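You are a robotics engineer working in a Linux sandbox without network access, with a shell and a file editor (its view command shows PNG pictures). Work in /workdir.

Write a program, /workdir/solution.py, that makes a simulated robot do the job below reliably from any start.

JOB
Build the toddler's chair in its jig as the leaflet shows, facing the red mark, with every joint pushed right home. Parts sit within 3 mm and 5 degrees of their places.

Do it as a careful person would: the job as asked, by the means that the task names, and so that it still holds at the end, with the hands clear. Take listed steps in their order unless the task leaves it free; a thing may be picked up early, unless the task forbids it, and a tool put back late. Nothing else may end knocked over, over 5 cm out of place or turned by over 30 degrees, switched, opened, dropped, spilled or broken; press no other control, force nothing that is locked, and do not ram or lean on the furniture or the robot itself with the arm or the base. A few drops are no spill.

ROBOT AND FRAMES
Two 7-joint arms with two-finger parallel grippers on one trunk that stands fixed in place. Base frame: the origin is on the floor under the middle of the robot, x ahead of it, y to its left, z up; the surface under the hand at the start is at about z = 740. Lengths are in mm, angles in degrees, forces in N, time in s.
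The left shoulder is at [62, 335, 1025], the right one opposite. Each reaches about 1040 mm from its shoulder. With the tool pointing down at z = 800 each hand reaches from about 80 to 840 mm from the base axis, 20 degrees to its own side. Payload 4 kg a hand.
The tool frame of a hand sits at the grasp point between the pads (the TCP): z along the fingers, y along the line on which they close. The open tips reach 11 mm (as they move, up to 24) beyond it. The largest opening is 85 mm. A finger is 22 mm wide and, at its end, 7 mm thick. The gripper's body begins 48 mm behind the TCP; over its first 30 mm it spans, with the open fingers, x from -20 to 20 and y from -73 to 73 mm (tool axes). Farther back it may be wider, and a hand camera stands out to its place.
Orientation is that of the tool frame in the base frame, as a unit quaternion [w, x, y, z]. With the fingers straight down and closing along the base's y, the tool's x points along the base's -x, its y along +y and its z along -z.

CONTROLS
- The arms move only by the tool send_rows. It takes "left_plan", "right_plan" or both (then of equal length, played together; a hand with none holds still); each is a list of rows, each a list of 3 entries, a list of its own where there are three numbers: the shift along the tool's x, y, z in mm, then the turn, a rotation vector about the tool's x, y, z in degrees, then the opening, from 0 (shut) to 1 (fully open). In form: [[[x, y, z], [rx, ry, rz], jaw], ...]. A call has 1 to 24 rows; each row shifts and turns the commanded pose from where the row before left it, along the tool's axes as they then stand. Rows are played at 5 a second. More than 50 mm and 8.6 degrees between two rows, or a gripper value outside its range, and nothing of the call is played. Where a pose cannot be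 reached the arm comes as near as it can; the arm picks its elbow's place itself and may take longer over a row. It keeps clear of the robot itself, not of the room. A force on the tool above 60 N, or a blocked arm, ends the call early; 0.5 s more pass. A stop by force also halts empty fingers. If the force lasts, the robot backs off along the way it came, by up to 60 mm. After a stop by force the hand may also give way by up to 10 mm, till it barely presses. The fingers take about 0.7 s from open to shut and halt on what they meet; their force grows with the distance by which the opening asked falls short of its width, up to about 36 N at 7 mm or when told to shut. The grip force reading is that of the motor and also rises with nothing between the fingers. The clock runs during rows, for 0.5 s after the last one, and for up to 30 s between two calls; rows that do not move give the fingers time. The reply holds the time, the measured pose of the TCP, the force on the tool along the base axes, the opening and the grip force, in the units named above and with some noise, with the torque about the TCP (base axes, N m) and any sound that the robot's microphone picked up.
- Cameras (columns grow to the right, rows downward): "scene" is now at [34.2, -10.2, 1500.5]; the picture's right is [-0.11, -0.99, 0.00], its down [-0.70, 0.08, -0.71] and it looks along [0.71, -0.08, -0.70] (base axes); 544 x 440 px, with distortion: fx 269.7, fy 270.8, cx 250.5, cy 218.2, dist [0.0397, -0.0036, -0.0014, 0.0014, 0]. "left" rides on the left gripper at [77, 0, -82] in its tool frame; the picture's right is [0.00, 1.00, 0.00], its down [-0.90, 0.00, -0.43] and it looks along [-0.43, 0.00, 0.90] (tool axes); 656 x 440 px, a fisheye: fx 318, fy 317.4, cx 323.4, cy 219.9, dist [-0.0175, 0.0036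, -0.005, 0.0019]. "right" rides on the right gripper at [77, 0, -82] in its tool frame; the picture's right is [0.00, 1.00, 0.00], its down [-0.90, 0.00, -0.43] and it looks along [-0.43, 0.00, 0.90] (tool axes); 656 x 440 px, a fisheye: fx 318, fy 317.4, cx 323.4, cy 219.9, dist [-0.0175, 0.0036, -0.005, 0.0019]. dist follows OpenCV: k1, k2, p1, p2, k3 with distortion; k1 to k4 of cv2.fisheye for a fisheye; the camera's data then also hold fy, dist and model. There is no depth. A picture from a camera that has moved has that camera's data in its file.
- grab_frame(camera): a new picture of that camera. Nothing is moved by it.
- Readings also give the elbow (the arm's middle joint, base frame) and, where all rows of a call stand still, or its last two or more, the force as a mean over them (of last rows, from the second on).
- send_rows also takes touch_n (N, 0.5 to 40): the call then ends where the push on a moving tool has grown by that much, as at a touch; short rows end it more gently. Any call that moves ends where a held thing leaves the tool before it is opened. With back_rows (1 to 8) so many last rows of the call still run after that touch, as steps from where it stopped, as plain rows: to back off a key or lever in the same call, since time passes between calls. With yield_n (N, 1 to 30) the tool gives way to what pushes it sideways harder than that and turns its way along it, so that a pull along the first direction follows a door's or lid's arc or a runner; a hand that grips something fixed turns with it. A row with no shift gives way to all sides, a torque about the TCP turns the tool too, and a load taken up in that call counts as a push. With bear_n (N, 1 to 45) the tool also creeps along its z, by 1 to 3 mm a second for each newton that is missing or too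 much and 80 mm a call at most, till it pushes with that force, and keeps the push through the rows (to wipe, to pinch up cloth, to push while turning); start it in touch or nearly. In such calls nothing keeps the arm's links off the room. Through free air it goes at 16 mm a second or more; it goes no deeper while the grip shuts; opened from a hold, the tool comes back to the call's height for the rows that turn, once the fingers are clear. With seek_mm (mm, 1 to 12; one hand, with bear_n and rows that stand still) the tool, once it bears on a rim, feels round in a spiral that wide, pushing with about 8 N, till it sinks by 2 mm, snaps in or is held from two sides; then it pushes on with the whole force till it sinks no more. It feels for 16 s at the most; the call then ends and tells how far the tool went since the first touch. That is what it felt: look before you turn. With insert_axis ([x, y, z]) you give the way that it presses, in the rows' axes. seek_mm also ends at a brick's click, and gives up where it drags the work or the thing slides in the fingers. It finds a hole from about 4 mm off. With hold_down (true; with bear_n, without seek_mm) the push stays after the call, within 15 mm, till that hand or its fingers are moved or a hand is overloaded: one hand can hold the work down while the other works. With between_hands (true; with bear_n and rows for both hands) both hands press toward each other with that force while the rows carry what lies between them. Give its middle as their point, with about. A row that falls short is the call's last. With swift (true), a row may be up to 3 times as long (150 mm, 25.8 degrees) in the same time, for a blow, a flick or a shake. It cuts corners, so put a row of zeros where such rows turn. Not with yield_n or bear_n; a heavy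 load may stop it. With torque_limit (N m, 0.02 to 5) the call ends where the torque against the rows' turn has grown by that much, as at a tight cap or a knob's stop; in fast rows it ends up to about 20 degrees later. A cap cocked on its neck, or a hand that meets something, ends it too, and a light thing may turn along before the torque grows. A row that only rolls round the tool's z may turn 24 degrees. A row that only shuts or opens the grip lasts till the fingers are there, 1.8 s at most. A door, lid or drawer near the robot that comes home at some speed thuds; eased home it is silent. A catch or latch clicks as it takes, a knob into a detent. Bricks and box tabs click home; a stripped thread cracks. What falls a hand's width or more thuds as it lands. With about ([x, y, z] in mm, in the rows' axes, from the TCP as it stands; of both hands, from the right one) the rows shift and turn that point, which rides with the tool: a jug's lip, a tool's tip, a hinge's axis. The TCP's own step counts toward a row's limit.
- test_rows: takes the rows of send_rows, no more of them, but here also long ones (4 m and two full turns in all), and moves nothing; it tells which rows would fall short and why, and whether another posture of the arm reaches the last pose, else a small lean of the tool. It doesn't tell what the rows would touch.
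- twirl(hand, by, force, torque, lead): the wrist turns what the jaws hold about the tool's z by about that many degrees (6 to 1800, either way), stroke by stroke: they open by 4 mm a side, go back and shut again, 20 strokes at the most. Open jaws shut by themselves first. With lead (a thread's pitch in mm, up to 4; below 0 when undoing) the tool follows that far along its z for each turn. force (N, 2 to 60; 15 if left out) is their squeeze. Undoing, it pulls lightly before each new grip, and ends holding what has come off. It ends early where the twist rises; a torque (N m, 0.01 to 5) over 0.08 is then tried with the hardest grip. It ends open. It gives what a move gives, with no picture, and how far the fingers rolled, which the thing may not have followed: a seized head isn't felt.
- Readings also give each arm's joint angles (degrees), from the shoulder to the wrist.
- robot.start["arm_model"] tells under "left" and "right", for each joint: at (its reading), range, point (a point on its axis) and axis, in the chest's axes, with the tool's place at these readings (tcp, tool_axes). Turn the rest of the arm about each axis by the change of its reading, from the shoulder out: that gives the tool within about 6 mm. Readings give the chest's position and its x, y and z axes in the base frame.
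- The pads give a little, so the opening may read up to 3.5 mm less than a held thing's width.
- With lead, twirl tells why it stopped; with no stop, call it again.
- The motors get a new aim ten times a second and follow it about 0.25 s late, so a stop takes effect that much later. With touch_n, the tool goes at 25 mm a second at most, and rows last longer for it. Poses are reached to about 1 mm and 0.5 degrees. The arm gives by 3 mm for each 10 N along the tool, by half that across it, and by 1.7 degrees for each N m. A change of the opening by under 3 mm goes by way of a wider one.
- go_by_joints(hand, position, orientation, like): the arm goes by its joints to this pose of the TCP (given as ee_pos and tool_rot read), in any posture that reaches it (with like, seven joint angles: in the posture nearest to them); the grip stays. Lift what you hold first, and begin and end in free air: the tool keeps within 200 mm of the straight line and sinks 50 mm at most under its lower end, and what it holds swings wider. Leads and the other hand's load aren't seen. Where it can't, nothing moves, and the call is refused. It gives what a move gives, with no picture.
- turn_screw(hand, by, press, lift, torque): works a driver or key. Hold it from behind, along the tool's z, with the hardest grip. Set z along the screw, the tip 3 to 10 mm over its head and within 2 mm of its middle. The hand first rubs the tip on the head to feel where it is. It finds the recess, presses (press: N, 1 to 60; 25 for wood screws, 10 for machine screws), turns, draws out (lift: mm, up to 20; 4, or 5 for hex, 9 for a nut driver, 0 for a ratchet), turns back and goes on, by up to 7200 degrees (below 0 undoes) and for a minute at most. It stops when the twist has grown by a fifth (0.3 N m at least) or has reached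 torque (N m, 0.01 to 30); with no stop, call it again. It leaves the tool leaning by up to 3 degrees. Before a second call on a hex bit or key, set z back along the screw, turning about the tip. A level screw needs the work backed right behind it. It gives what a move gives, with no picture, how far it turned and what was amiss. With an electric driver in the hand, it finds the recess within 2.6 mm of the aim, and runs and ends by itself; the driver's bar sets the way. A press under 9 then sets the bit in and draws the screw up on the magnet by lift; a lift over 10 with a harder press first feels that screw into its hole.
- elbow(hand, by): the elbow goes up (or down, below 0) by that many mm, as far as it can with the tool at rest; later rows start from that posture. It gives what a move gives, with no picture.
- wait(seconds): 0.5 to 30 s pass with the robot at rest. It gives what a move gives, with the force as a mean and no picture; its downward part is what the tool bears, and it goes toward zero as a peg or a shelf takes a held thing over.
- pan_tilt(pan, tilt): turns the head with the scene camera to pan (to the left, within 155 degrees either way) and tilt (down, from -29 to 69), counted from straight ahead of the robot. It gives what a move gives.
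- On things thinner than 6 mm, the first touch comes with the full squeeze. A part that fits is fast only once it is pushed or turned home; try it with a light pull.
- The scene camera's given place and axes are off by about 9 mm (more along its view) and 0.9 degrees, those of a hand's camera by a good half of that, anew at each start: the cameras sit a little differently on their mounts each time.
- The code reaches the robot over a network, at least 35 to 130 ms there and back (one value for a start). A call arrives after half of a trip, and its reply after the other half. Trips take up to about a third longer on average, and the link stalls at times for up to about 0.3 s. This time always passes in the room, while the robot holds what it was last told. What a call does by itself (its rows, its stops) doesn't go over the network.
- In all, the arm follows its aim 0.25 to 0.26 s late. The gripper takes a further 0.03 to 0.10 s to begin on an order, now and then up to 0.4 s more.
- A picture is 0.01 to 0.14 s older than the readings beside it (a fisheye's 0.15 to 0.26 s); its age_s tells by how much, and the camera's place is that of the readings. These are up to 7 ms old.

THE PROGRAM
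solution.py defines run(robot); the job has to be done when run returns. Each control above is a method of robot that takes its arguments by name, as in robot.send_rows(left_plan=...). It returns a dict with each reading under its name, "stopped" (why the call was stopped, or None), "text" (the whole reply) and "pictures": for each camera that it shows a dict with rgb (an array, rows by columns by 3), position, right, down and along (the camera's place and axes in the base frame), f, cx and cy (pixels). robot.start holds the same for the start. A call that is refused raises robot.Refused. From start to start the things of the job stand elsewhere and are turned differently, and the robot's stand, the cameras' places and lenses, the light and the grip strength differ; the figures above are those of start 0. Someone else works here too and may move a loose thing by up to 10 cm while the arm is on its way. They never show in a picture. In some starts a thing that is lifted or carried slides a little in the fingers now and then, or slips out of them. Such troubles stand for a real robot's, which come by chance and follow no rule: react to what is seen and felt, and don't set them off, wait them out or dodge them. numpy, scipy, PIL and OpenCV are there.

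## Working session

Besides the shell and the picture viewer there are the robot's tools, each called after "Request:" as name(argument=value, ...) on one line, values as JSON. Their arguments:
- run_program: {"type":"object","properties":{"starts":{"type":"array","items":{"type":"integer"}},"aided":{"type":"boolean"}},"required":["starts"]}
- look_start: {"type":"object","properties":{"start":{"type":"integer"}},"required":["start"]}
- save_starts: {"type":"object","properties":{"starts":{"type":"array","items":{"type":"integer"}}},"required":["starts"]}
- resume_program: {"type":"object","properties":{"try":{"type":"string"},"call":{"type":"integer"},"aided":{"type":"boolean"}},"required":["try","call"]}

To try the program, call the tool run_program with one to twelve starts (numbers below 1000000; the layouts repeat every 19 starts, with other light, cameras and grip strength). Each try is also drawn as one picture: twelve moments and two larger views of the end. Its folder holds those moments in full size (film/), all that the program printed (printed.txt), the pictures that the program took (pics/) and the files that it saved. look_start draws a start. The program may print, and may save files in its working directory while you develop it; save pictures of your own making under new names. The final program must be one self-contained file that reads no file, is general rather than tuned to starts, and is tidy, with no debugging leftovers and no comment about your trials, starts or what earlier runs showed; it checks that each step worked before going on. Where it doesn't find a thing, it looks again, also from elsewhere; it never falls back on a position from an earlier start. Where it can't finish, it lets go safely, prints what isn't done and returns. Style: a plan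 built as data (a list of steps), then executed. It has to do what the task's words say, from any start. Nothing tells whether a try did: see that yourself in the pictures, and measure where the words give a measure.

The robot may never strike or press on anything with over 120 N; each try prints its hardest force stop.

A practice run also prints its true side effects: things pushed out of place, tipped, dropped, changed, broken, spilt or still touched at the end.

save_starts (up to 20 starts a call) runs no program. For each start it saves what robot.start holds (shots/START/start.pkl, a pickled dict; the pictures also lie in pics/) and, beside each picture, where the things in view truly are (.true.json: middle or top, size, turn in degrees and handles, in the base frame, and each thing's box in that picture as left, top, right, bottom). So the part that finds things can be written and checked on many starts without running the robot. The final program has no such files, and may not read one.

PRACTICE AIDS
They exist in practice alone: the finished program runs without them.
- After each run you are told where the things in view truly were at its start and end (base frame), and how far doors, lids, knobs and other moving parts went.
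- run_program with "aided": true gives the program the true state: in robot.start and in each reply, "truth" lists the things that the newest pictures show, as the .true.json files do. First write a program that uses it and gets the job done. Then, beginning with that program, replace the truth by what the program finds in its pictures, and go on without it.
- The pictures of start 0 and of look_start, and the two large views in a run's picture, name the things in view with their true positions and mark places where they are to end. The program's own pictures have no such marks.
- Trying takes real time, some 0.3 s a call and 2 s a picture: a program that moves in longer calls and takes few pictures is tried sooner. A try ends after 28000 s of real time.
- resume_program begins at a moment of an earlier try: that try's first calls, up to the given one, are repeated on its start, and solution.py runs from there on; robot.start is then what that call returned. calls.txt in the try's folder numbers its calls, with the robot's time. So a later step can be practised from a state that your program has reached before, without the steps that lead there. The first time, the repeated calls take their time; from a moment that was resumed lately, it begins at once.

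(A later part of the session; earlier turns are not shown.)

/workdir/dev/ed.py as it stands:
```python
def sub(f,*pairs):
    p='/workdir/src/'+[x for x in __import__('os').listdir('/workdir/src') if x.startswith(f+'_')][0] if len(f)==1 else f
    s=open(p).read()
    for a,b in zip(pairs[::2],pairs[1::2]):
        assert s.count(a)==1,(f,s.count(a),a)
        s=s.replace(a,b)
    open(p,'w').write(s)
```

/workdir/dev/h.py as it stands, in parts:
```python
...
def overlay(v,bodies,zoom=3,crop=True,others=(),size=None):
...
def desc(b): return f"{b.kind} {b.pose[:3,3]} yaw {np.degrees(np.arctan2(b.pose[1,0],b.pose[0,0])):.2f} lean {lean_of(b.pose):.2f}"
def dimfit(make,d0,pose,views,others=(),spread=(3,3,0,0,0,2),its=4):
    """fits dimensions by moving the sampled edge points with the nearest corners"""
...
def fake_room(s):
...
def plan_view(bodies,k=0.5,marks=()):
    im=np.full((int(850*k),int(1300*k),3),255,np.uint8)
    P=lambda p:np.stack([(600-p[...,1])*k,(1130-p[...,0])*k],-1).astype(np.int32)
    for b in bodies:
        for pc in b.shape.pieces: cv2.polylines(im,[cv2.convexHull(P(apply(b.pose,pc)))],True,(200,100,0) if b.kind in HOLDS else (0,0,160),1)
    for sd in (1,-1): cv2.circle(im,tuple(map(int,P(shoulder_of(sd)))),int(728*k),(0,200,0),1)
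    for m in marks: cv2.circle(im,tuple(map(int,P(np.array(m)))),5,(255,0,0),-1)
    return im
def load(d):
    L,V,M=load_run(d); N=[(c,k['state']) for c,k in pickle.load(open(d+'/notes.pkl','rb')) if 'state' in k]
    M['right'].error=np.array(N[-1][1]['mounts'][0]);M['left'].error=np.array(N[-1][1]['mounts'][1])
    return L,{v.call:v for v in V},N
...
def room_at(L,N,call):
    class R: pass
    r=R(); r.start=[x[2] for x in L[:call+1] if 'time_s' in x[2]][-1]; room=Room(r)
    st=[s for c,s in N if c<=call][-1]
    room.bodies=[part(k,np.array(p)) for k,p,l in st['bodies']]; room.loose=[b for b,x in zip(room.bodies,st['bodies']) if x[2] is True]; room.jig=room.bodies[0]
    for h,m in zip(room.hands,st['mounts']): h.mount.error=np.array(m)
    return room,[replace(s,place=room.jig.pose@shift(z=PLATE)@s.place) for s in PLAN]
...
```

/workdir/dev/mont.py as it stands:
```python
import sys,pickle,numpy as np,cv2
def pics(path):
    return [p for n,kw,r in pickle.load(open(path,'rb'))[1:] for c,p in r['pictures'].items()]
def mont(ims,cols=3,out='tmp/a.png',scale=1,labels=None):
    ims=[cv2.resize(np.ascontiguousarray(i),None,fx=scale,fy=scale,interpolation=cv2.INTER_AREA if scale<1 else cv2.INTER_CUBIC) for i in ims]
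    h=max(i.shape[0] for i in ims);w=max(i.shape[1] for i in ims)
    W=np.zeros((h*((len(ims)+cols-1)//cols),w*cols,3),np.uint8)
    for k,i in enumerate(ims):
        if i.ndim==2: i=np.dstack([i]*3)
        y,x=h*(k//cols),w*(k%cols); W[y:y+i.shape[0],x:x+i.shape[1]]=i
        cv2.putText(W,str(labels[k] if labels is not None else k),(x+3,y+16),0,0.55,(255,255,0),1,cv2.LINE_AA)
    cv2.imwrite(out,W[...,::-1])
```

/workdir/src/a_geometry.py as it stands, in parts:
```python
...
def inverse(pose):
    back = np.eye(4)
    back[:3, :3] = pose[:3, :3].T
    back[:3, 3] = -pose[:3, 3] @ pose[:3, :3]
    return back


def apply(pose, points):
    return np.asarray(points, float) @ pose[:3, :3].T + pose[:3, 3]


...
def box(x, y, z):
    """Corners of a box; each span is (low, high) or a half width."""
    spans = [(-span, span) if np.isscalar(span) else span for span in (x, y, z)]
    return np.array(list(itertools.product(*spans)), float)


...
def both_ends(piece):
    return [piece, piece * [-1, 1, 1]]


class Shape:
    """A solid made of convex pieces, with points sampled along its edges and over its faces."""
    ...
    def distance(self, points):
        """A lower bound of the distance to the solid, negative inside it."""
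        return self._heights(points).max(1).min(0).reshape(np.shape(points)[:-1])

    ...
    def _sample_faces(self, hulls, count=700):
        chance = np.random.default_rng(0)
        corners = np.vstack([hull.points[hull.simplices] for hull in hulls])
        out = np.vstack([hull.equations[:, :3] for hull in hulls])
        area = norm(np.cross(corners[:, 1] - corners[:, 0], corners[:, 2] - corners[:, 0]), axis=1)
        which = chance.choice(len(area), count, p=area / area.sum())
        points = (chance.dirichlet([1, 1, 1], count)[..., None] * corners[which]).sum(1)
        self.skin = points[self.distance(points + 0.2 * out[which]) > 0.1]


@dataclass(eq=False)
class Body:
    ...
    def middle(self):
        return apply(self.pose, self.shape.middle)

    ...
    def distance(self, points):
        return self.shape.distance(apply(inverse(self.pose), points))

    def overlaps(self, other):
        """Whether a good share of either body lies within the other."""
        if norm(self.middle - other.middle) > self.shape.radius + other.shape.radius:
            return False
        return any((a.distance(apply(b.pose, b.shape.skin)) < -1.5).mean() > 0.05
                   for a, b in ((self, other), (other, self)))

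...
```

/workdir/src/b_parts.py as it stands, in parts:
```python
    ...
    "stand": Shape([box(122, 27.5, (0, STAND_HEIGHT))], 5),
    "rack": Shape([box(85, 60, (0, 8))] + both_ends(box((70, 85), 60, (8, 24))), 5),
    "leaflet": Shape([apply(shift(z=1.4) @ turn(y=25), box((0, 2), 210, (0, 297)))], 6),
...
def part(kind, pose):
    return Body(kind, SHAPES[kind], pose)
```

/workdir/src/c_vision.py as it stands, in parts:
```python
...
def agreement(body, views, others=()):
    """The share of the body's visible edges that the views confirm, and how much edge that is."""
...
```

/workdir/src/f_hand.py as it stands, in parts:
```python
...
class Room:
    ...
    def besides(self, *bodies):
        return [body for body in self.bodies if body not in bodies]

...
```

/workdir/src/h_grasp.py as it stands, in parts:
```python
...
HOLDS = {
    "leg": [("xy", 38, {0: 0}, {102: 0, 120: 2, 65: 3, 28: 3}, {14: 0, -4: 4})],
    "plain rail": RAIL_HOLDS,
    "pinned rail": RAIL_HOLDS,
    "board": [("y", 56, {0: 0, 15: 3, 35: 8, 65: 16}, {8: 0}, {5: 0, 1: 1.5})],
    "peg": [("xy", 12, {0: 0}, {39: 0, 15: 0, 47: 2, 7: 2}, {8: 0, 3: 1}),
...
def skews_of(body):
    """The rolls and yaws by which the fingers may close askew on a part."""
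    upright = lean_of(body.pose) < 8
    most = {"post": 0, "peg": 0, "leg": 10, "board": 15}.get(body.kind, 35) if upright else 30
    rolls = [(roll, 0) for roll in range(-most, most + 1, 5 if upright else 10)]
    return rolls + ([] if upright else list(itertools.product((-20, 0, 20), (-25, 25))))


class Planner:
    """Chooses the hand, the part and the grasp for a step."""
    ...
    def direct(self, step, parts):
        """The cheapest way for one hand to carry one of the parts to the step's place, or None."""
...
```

View /workdir/runs/020_start0/film.png

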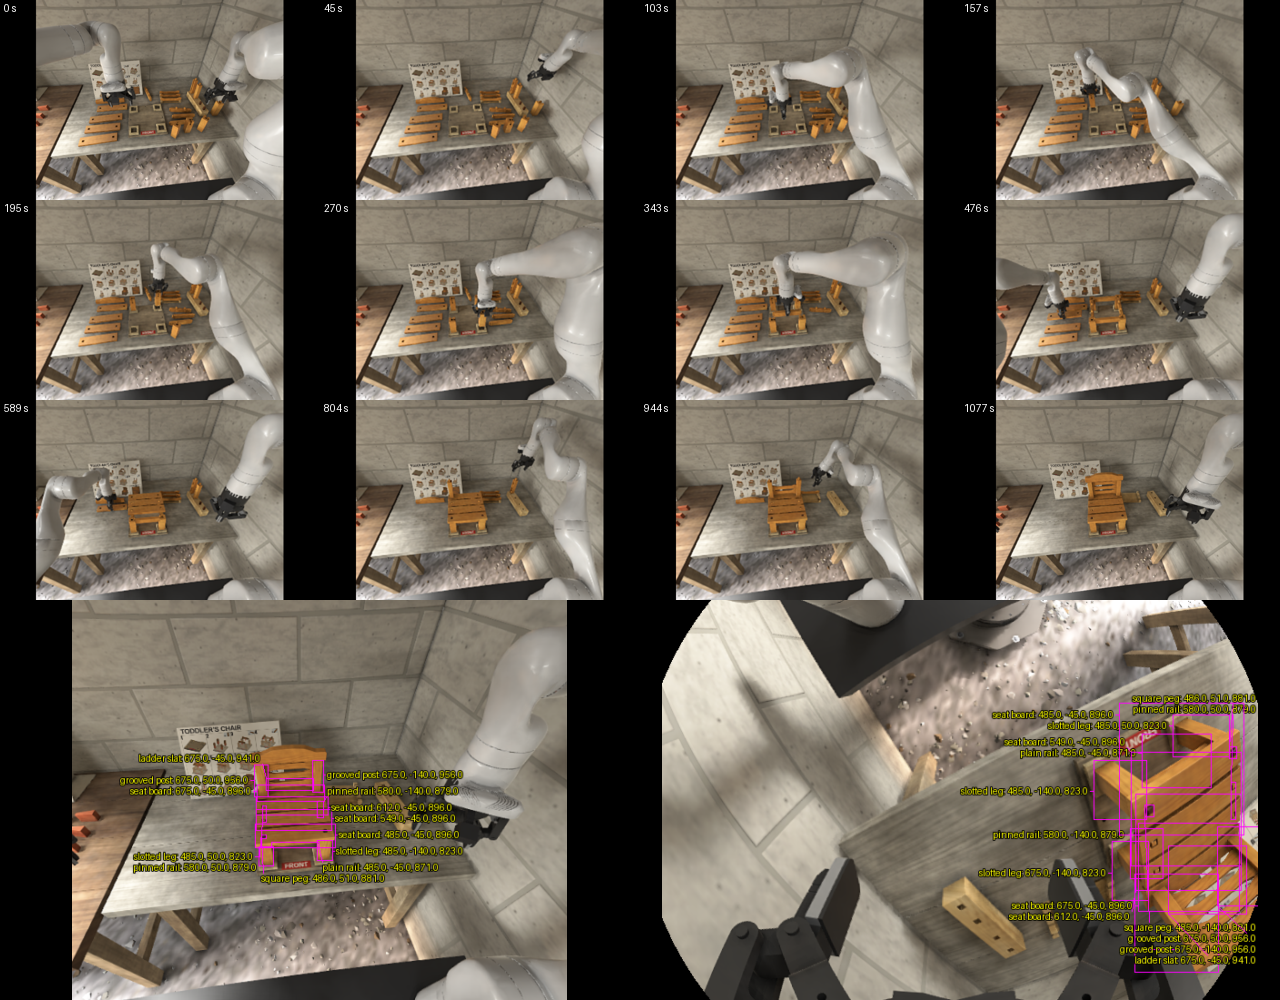

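```bash
cd /workdir; export OMP_NUM_THREADS=1; cat >> dev/h.py <<'EOF'
def notes_of(d,key): return {c:k[key] for c,k in pickle.load(open(d+'/notes.pkl','rb')) if key in k}
def calls(L,a,b):
    for i in range(a,b+1):
        n,kw,r=L[i]; h=kw.get('hand') or kw.get('camera') or ('left' if 'left_plan' in kw else 'right')
        if 'time_s' in r and n!='grab_frame': print(i,n[:7],h[0],round(r['time_s']),np.round(r[h+'_ee_pos']),'F',r[h+'_ft_force'],'T',r[h+'_torque'],'op',r[h+'_opening'],(r['stopped'] or '')[:70],r.get('heard') or '')
EOF
python - <<'EOF'
exec(open('dev/h.py').read())
d='runs/020_start3'
L,V,N=load(d); calls(L,456,472); calls(L,540,546)
H=notes_of(d,'held'); room,steps=room_at(L,N,445)
built=[b for b in room.bodies if b not in room.loose]
ims=[]
for c,k in ((455,455),(467,463),(467,466),(522,522),(543,543)):
    k=max(x for x in V if x<=k); ims.append(overlay(V[k],[part('slat',H[c][2])]+[b for b in built if b.kind=='post'],1,False,built))
ims.append(V[min(x for x in V if x>546)].rgb)
mont(ims,3)
EOF
```

```text
456 go_by_j r 889 [ 725.  -20. 1101.] F [0.0, 0.3, -2.4] T [-0.07, 0.07, -0.02] op 7.9  
457 send_ro r 890 [ 725.  -18. 1099.] F [-0.2, -0.4, -1.4] T [-0.02, 0.12, 0.04] op 7.9  
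458 send_ro r 891 [ 726.  -17. 1102.] F [-0.1, 0.8, -2.1] T [-0.04, 0.11, -0.03] op 7.9  
459 send_ro r 893 [ 725.  -17. 1091.] F [0.3, -0.4, 2.7] T [-0.07, 0.05, 0.0] op 7.9 stopped in row 7 (right hand): the force on the tool changed by as muc 
460 send_ro r 894 [ 725.  -17. 1097.] F [0.1, 0.5, -2.1] T [-0.07, 0.13, 0.04] op 7.9  
461 go_by_j r 896 [ 725.  -19. 1128.] F [0.3, -0.2, -2.5] T [-0.07, 0.07, 0.01] op 7.9  
462 wait r 897 [ 725.  -19. 1129.] F [-0.5, -1.0, -2.2] T [-0.06, 0.12, 0.01] op 7.9  
464 go_by_j l 902 [ 635.  138. 1186.] F [-0.5, 0.0, 0.5] T [0.01, 0.0, -0.03] op 0.0  
465 wait r 903 [ 725.  -18. 1128.] F [-1.3, -0.5, -2.7] T [-0.03, 0.09, 0.03] op 7.9  
467 go_by_j l 908 [ 285.  412. 1102.] F [-0.8, 0.3, -0.4] T [-0.02, 0.0, 0.01] op 0.0  
468 go_by_j r 911 [ 725.  -18. 1101.] F [0.7, -0.3, -2.5] T [-0.01, 0.12, 0.0] op 7.9  
469 send_ro r 911 [ 725.  -19. 1102.] F [0.0, 0.2, -1.7] T [-0.06, 0.07, 0.0] op 7.9  
470 send_ro r 912 [ 726.  -18. 1101.] F [0.0, -0.2, -1.5] T [-0.07, 0.07, 0.01] op 7.9  
471 send_ro r 914 [ 725.  -19. 1091.] F [-0.5, -0.2, 1.9] T [0.01, 0.01, 0.01] op 7.9 stopped in row 7 (right hand): the force on the tool changed by as muc 
472 send_ro r 916 [ 725.  -19. 1100.] F [-0.5, -0.1, -1.4] T [-0.02, 0.1, -0.02] op 7.9  
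540 go_by_j r 1066 [ 644. -112. 1148.] F [0.1, 0.0, 1.0] T [-0.04, 0.0, -0.01] op 7.9  
541 go_by_j r 1070 [ 707.  -28. 1123.] F [0.1, 0.0, -0.6] T [-0.01, 0.01, 0.03] op 7.9  
542 wait r 1071 [ 707.  -28. 1123.] F [-0.2, 0.0, -0.1] T [-0.02, -0.04, 0.01] op 7.9  
544 send_ro r 1077 [ 706.  -28. 1019.] F [0.7, 0.6, -0.5] T [-0.05, -0.03, 0.01] op 7.9 stopped in row 8 (right hand): the force on the tool changed by as muc 
545 send_ro r 1078 [ 706.  -28. 1019.] F [0.1, -0.4, -0.2] T [0.02, -0.03, 0.0] op 27.7  thud
546 send_ro r 1080 [ 706.  -27. 1121.] F [-0.5, -0.5, -0.5] T [0.08, -0.01, 0.02] op 27.7  
```

View /workdir/tmp/a.png

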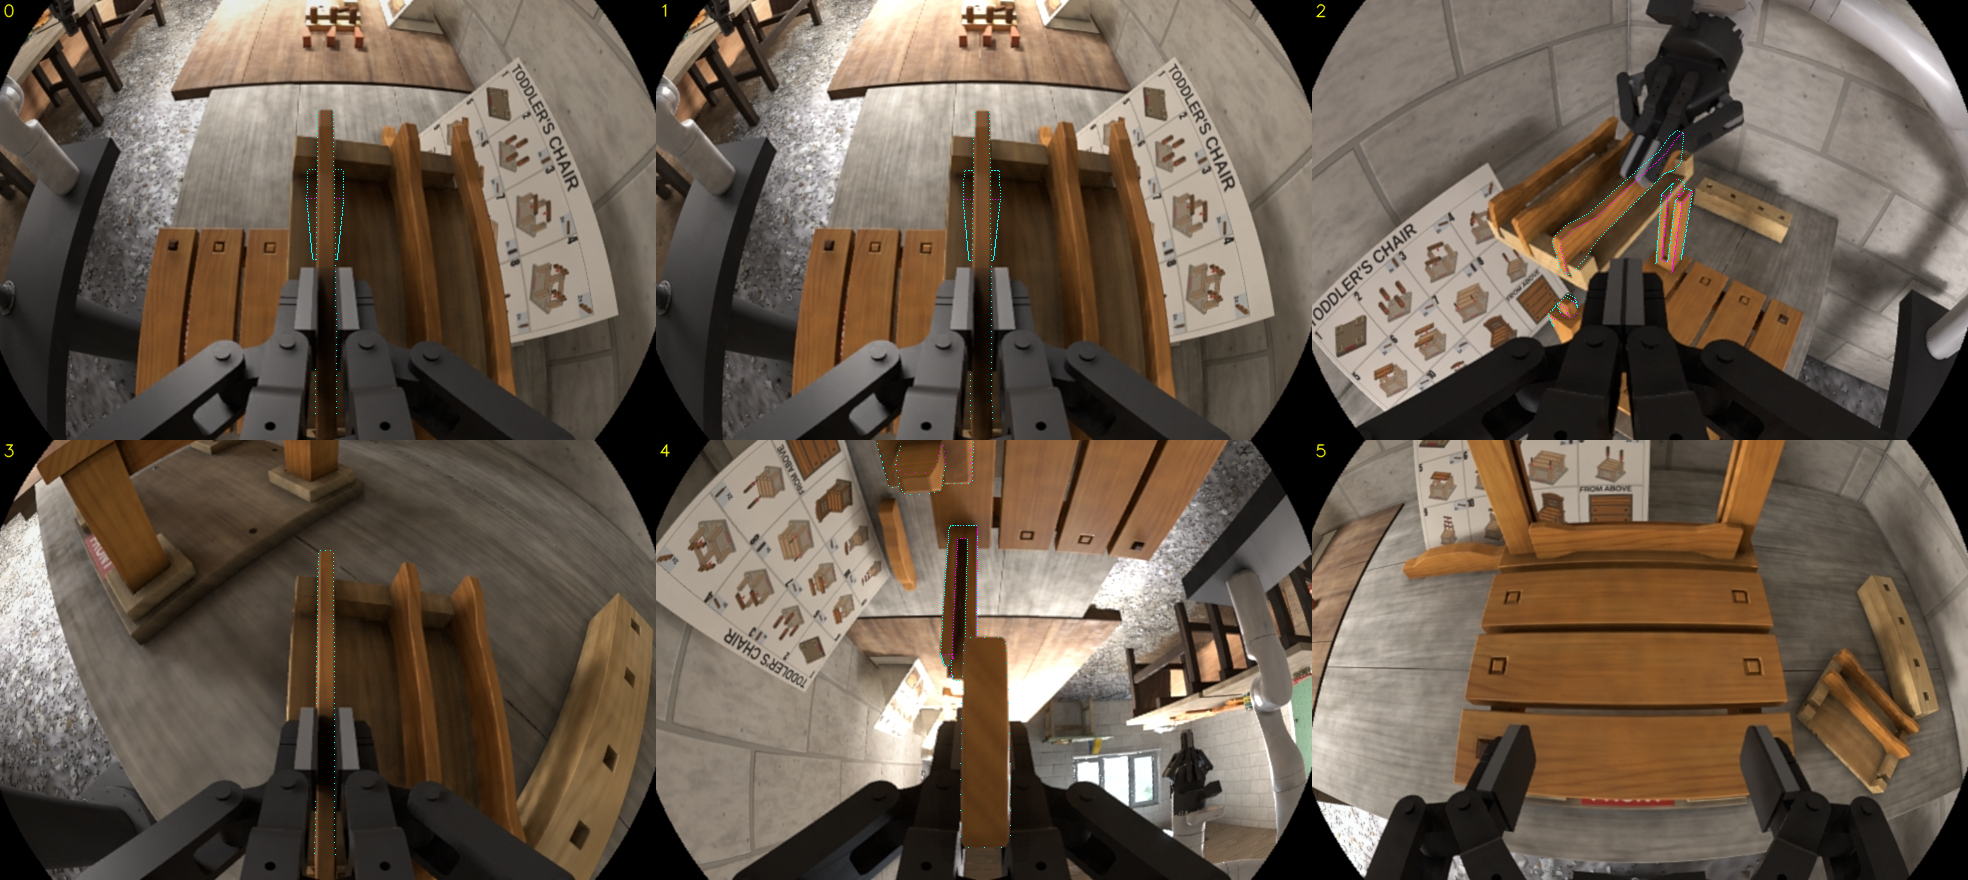

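```bash
cd /workdir; export OMP_NUM_THREADS=1; python - <<'EOF'
exec(open('dev/h.py').read())
d='runs/020_start18'
L,V,N=load(d); print([l for l in open(d+'/notes.txt') if 'slat' in l or 'top rail' in l])
c0=[c for c,s in N][-4]
room,steps=room_at(L,N,c0)
rack=[b for b in room.bodies if b.kind=='rack'][0]; others=room.besides(rack)
sl=[b for b in room.bodies if b.kind=='slat']; print([apply(inverse(rack.pose),s.middle) for s in sl])
ks=sorted([k for k in V if k<=c0+6 and (k<50 or k>c0-50)],key=lambda k:-agreement(rack,[V[k]],others)[1])[:6]; print(ks)
views=[V[k] for k in ks]
mk=lambda a,b,c,e,f,g,h:[box(a,b,(0,c))]+both_ends(box((e,f),g,(c,h)))
b=dimfit(mk,[85,60,8,70,85,60,24],rack.pose,views,others)
last=[k for k in V if k>[c for c,s in N][-2]][0]
mont([overlay(v,[b],3,True,others,(650,440)) for v in views[:5]+[V[last]]],3)
EOF
```

```text
['[576] == lowest slat [ 751.1 -274.   767.3] r s15/15 r0,0 g1 e0\n', '[597] == middle slat [ 707.4 -269.9  767.3] r s15/15 r0,0 g0 e0\n', '[624] == highest slat [ 663.5 -265.6  767.3] r s15/15 r0,0 g0 e0\n', '[647] == top rail [753.6 300.2 766. ] l s15/15 r0,0 g0 e0\n']
[array([-0.72, 42.24, 27.35]), array([-0.89, -1.85, 27.35]), array([ -0.8 , -45.81,  27.35])]
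[580, 558, 536, 20, 568, 576]
dims [87.   62.    6.5  70.75 87.   62.   24.25] score 0.695 x [ 707.19 -269.73  740.  ] yaw 84.43 lean 0.00
```

View /workdir/tmp/a.png

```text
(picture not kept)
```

```bash
cd /workdir; export OMP_NUM_THREADS=1; python - <<'EOF'
exec(open('dev/ed.py').read())
sub('b','''Shape([box(85, 60, (0, 8))] + both_ends(box((70, 85), 60, (8, 24))), 5)''','''Shape([box(87, 62, (0, 8))] + both_ends(box((71, 87), 62, (8, 24))), 4)''')
sub('a','''        self.skin = points[self.distance(points + 0.2 * out[which]) > 0.1]
''','''        self.skin = points[self.distance(points + 0.2 * out[which]) > 0.1]
        self.core = points - 2 * out[which]
''','''        return any((a.distance(apply(b.pose, b.shape.skin)) < -1.5).mean() > 0.05''','''        return any((a.distance(apply(b.pose, b.shape.core)) < 0).mean() > 0.05''')
sub('h','''{"post": 0, "peg": 0, "leg": 10, "board": 15}''','''{"post": 0, "peg": 0, "slat": 0, "leg": 10, "board": 15}''')
EOF
cat > dev/t14.py <<'EOF'
exec(open('dev/h.py').read())
def note(*a,**k): pass
STATES=pickle.load(open('/workdir/tmp/states.pkl','rb'))
def room_before(s,k):
    room,steps=fake_room(s); bs,i,H=STATES[s][k]
    room.bodies=[part(a,p) for a,p,l in bs]; room.loose=[b for b,x in zip(room.bodies,bs) if x[2]]; room.jig=room.bodies[0]; room.holders=[part(*h) for h in H]
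    room.built=dict(zip([x.name for x in steps],(b for b in room.besides(*room.loose) if b.kind in HOLDS and b.kind!='rack')))
    return room,steps
if __name__=='__main__':
  ims=[]
  for s in range(19):
    room,steps=room_before(s,16); rack=[b for b in room.bodies if b.kind=='rack'][0]
    sl=sorted([b for b in room.loose if b.kind=='slat'],key=lambda b:b.middle[0]); t=time.time()
    print(s,room.jig.middle[:2].round(),desc(rack),[bool(Planner(room).direct(steps[16],[b])) for b in sl],[b.overlaps(rack) for b in sl],round(time.time()-t))
    ims.append(plan_view(room.bodies,0.28))
  mont(ims,5)
EOF
python dev/t14.py
```

```text
0 [580. -45.] rack [ 795.53 -271.6   740.  ] yaw 85.58 lean 0.00 [True, False, False] [True, True, True] 2
1 [579.   5.] rack [ 811.58 -291.38  740.  ] yaw -87.03 lean 0.00 [True, False, False] [True, True, True] 1
2 [530.   5.] rack [ 754.46 -274.25  740.  ] yaw 88.07 lean 0.00 [True, True, False] [True, True, True] 2
3 [630.   5.] rack [ 865.19 -220.81  740.  ] yaw -79.62 lean 0.00 [False, False, False] [True, True, True] 0
4 [530.   5.] rack [ 801.03 -242.74  740.  ] yaw -84.67 lean 0.00 [True, False, False] [True, True, True] 1
5 [530. 105.] rack [ 765.03 -160.45  740.  ] yaw -76.57 lean 0.00 [True, False, False] [True, True, True] 2
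6 [580. -45.] rack [ 779.97 -315.22  740.  ] yaw -90.01 lean 0.00 [True, False, False] [True, True, True] 2
7 [530. 105.] rack [ 720.48 -135.76  740.  ] yaw -90.29 lean 0.00 [True, True, True] [True, True, True] 3
8 [531.   5.] rack [ 706.23 -245.13  740.  ] yaw -86.29 lean 0.00 [True, True, True] [True, True, True] 2
9 [530.   5.] rack [ 708.94 -261.59  740.  ] yaw -75.04 lean 0.00 [True, True, True] [True, True, True] 2
10 [580.   5.] rack [ 851.15 -229.79  740.  ] yaw 66.25 lean 0.00 [True, True, False] [True, True, True] 1
11 [579.   5.] rack [ 787.47 -259.77  740.  ] yaw 85.24 lean 0.00 [True, True, False] [True, True, True] 2
12 [530. 105.] rack [ 723.02 -182.88  740.  ] yaw -91.37 lean 0.00 [True, True, True] [True, True, True] 3
13 [580. 105.] rack [891.07 -62.13 740.  ] yaw 68.50 lean 0.00 [True, True, False] [True, True, True] 0
14 [630.   5.] rack [ 829.44 -271.97  740.  ] yaw 85.33 lean 0.00 [True, False, False] [True, True, True] 1
15 [580. -45.] rack [ 819.6  -318.72  740.  ] yaw -88.71 lean 0.00 [True, False, False] [True, True, True] 1
16 [530.   5.] rack [ 715.02 -267.39  740.  ] yaw -90.09 lean 0.00 [True, True, True] [True, True, True] 2
17 [530.   5.] rack [ 730.29 -265.28  740.  ] yaw -89.92 lean 0.00 [True, True, True] [True, True, True] 2
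18 [530.   5.] rack [ 707.37 -269.75  740.  ] yaw 84.54 lean 0.00 [True, True, True] [True, True, True] 2
```

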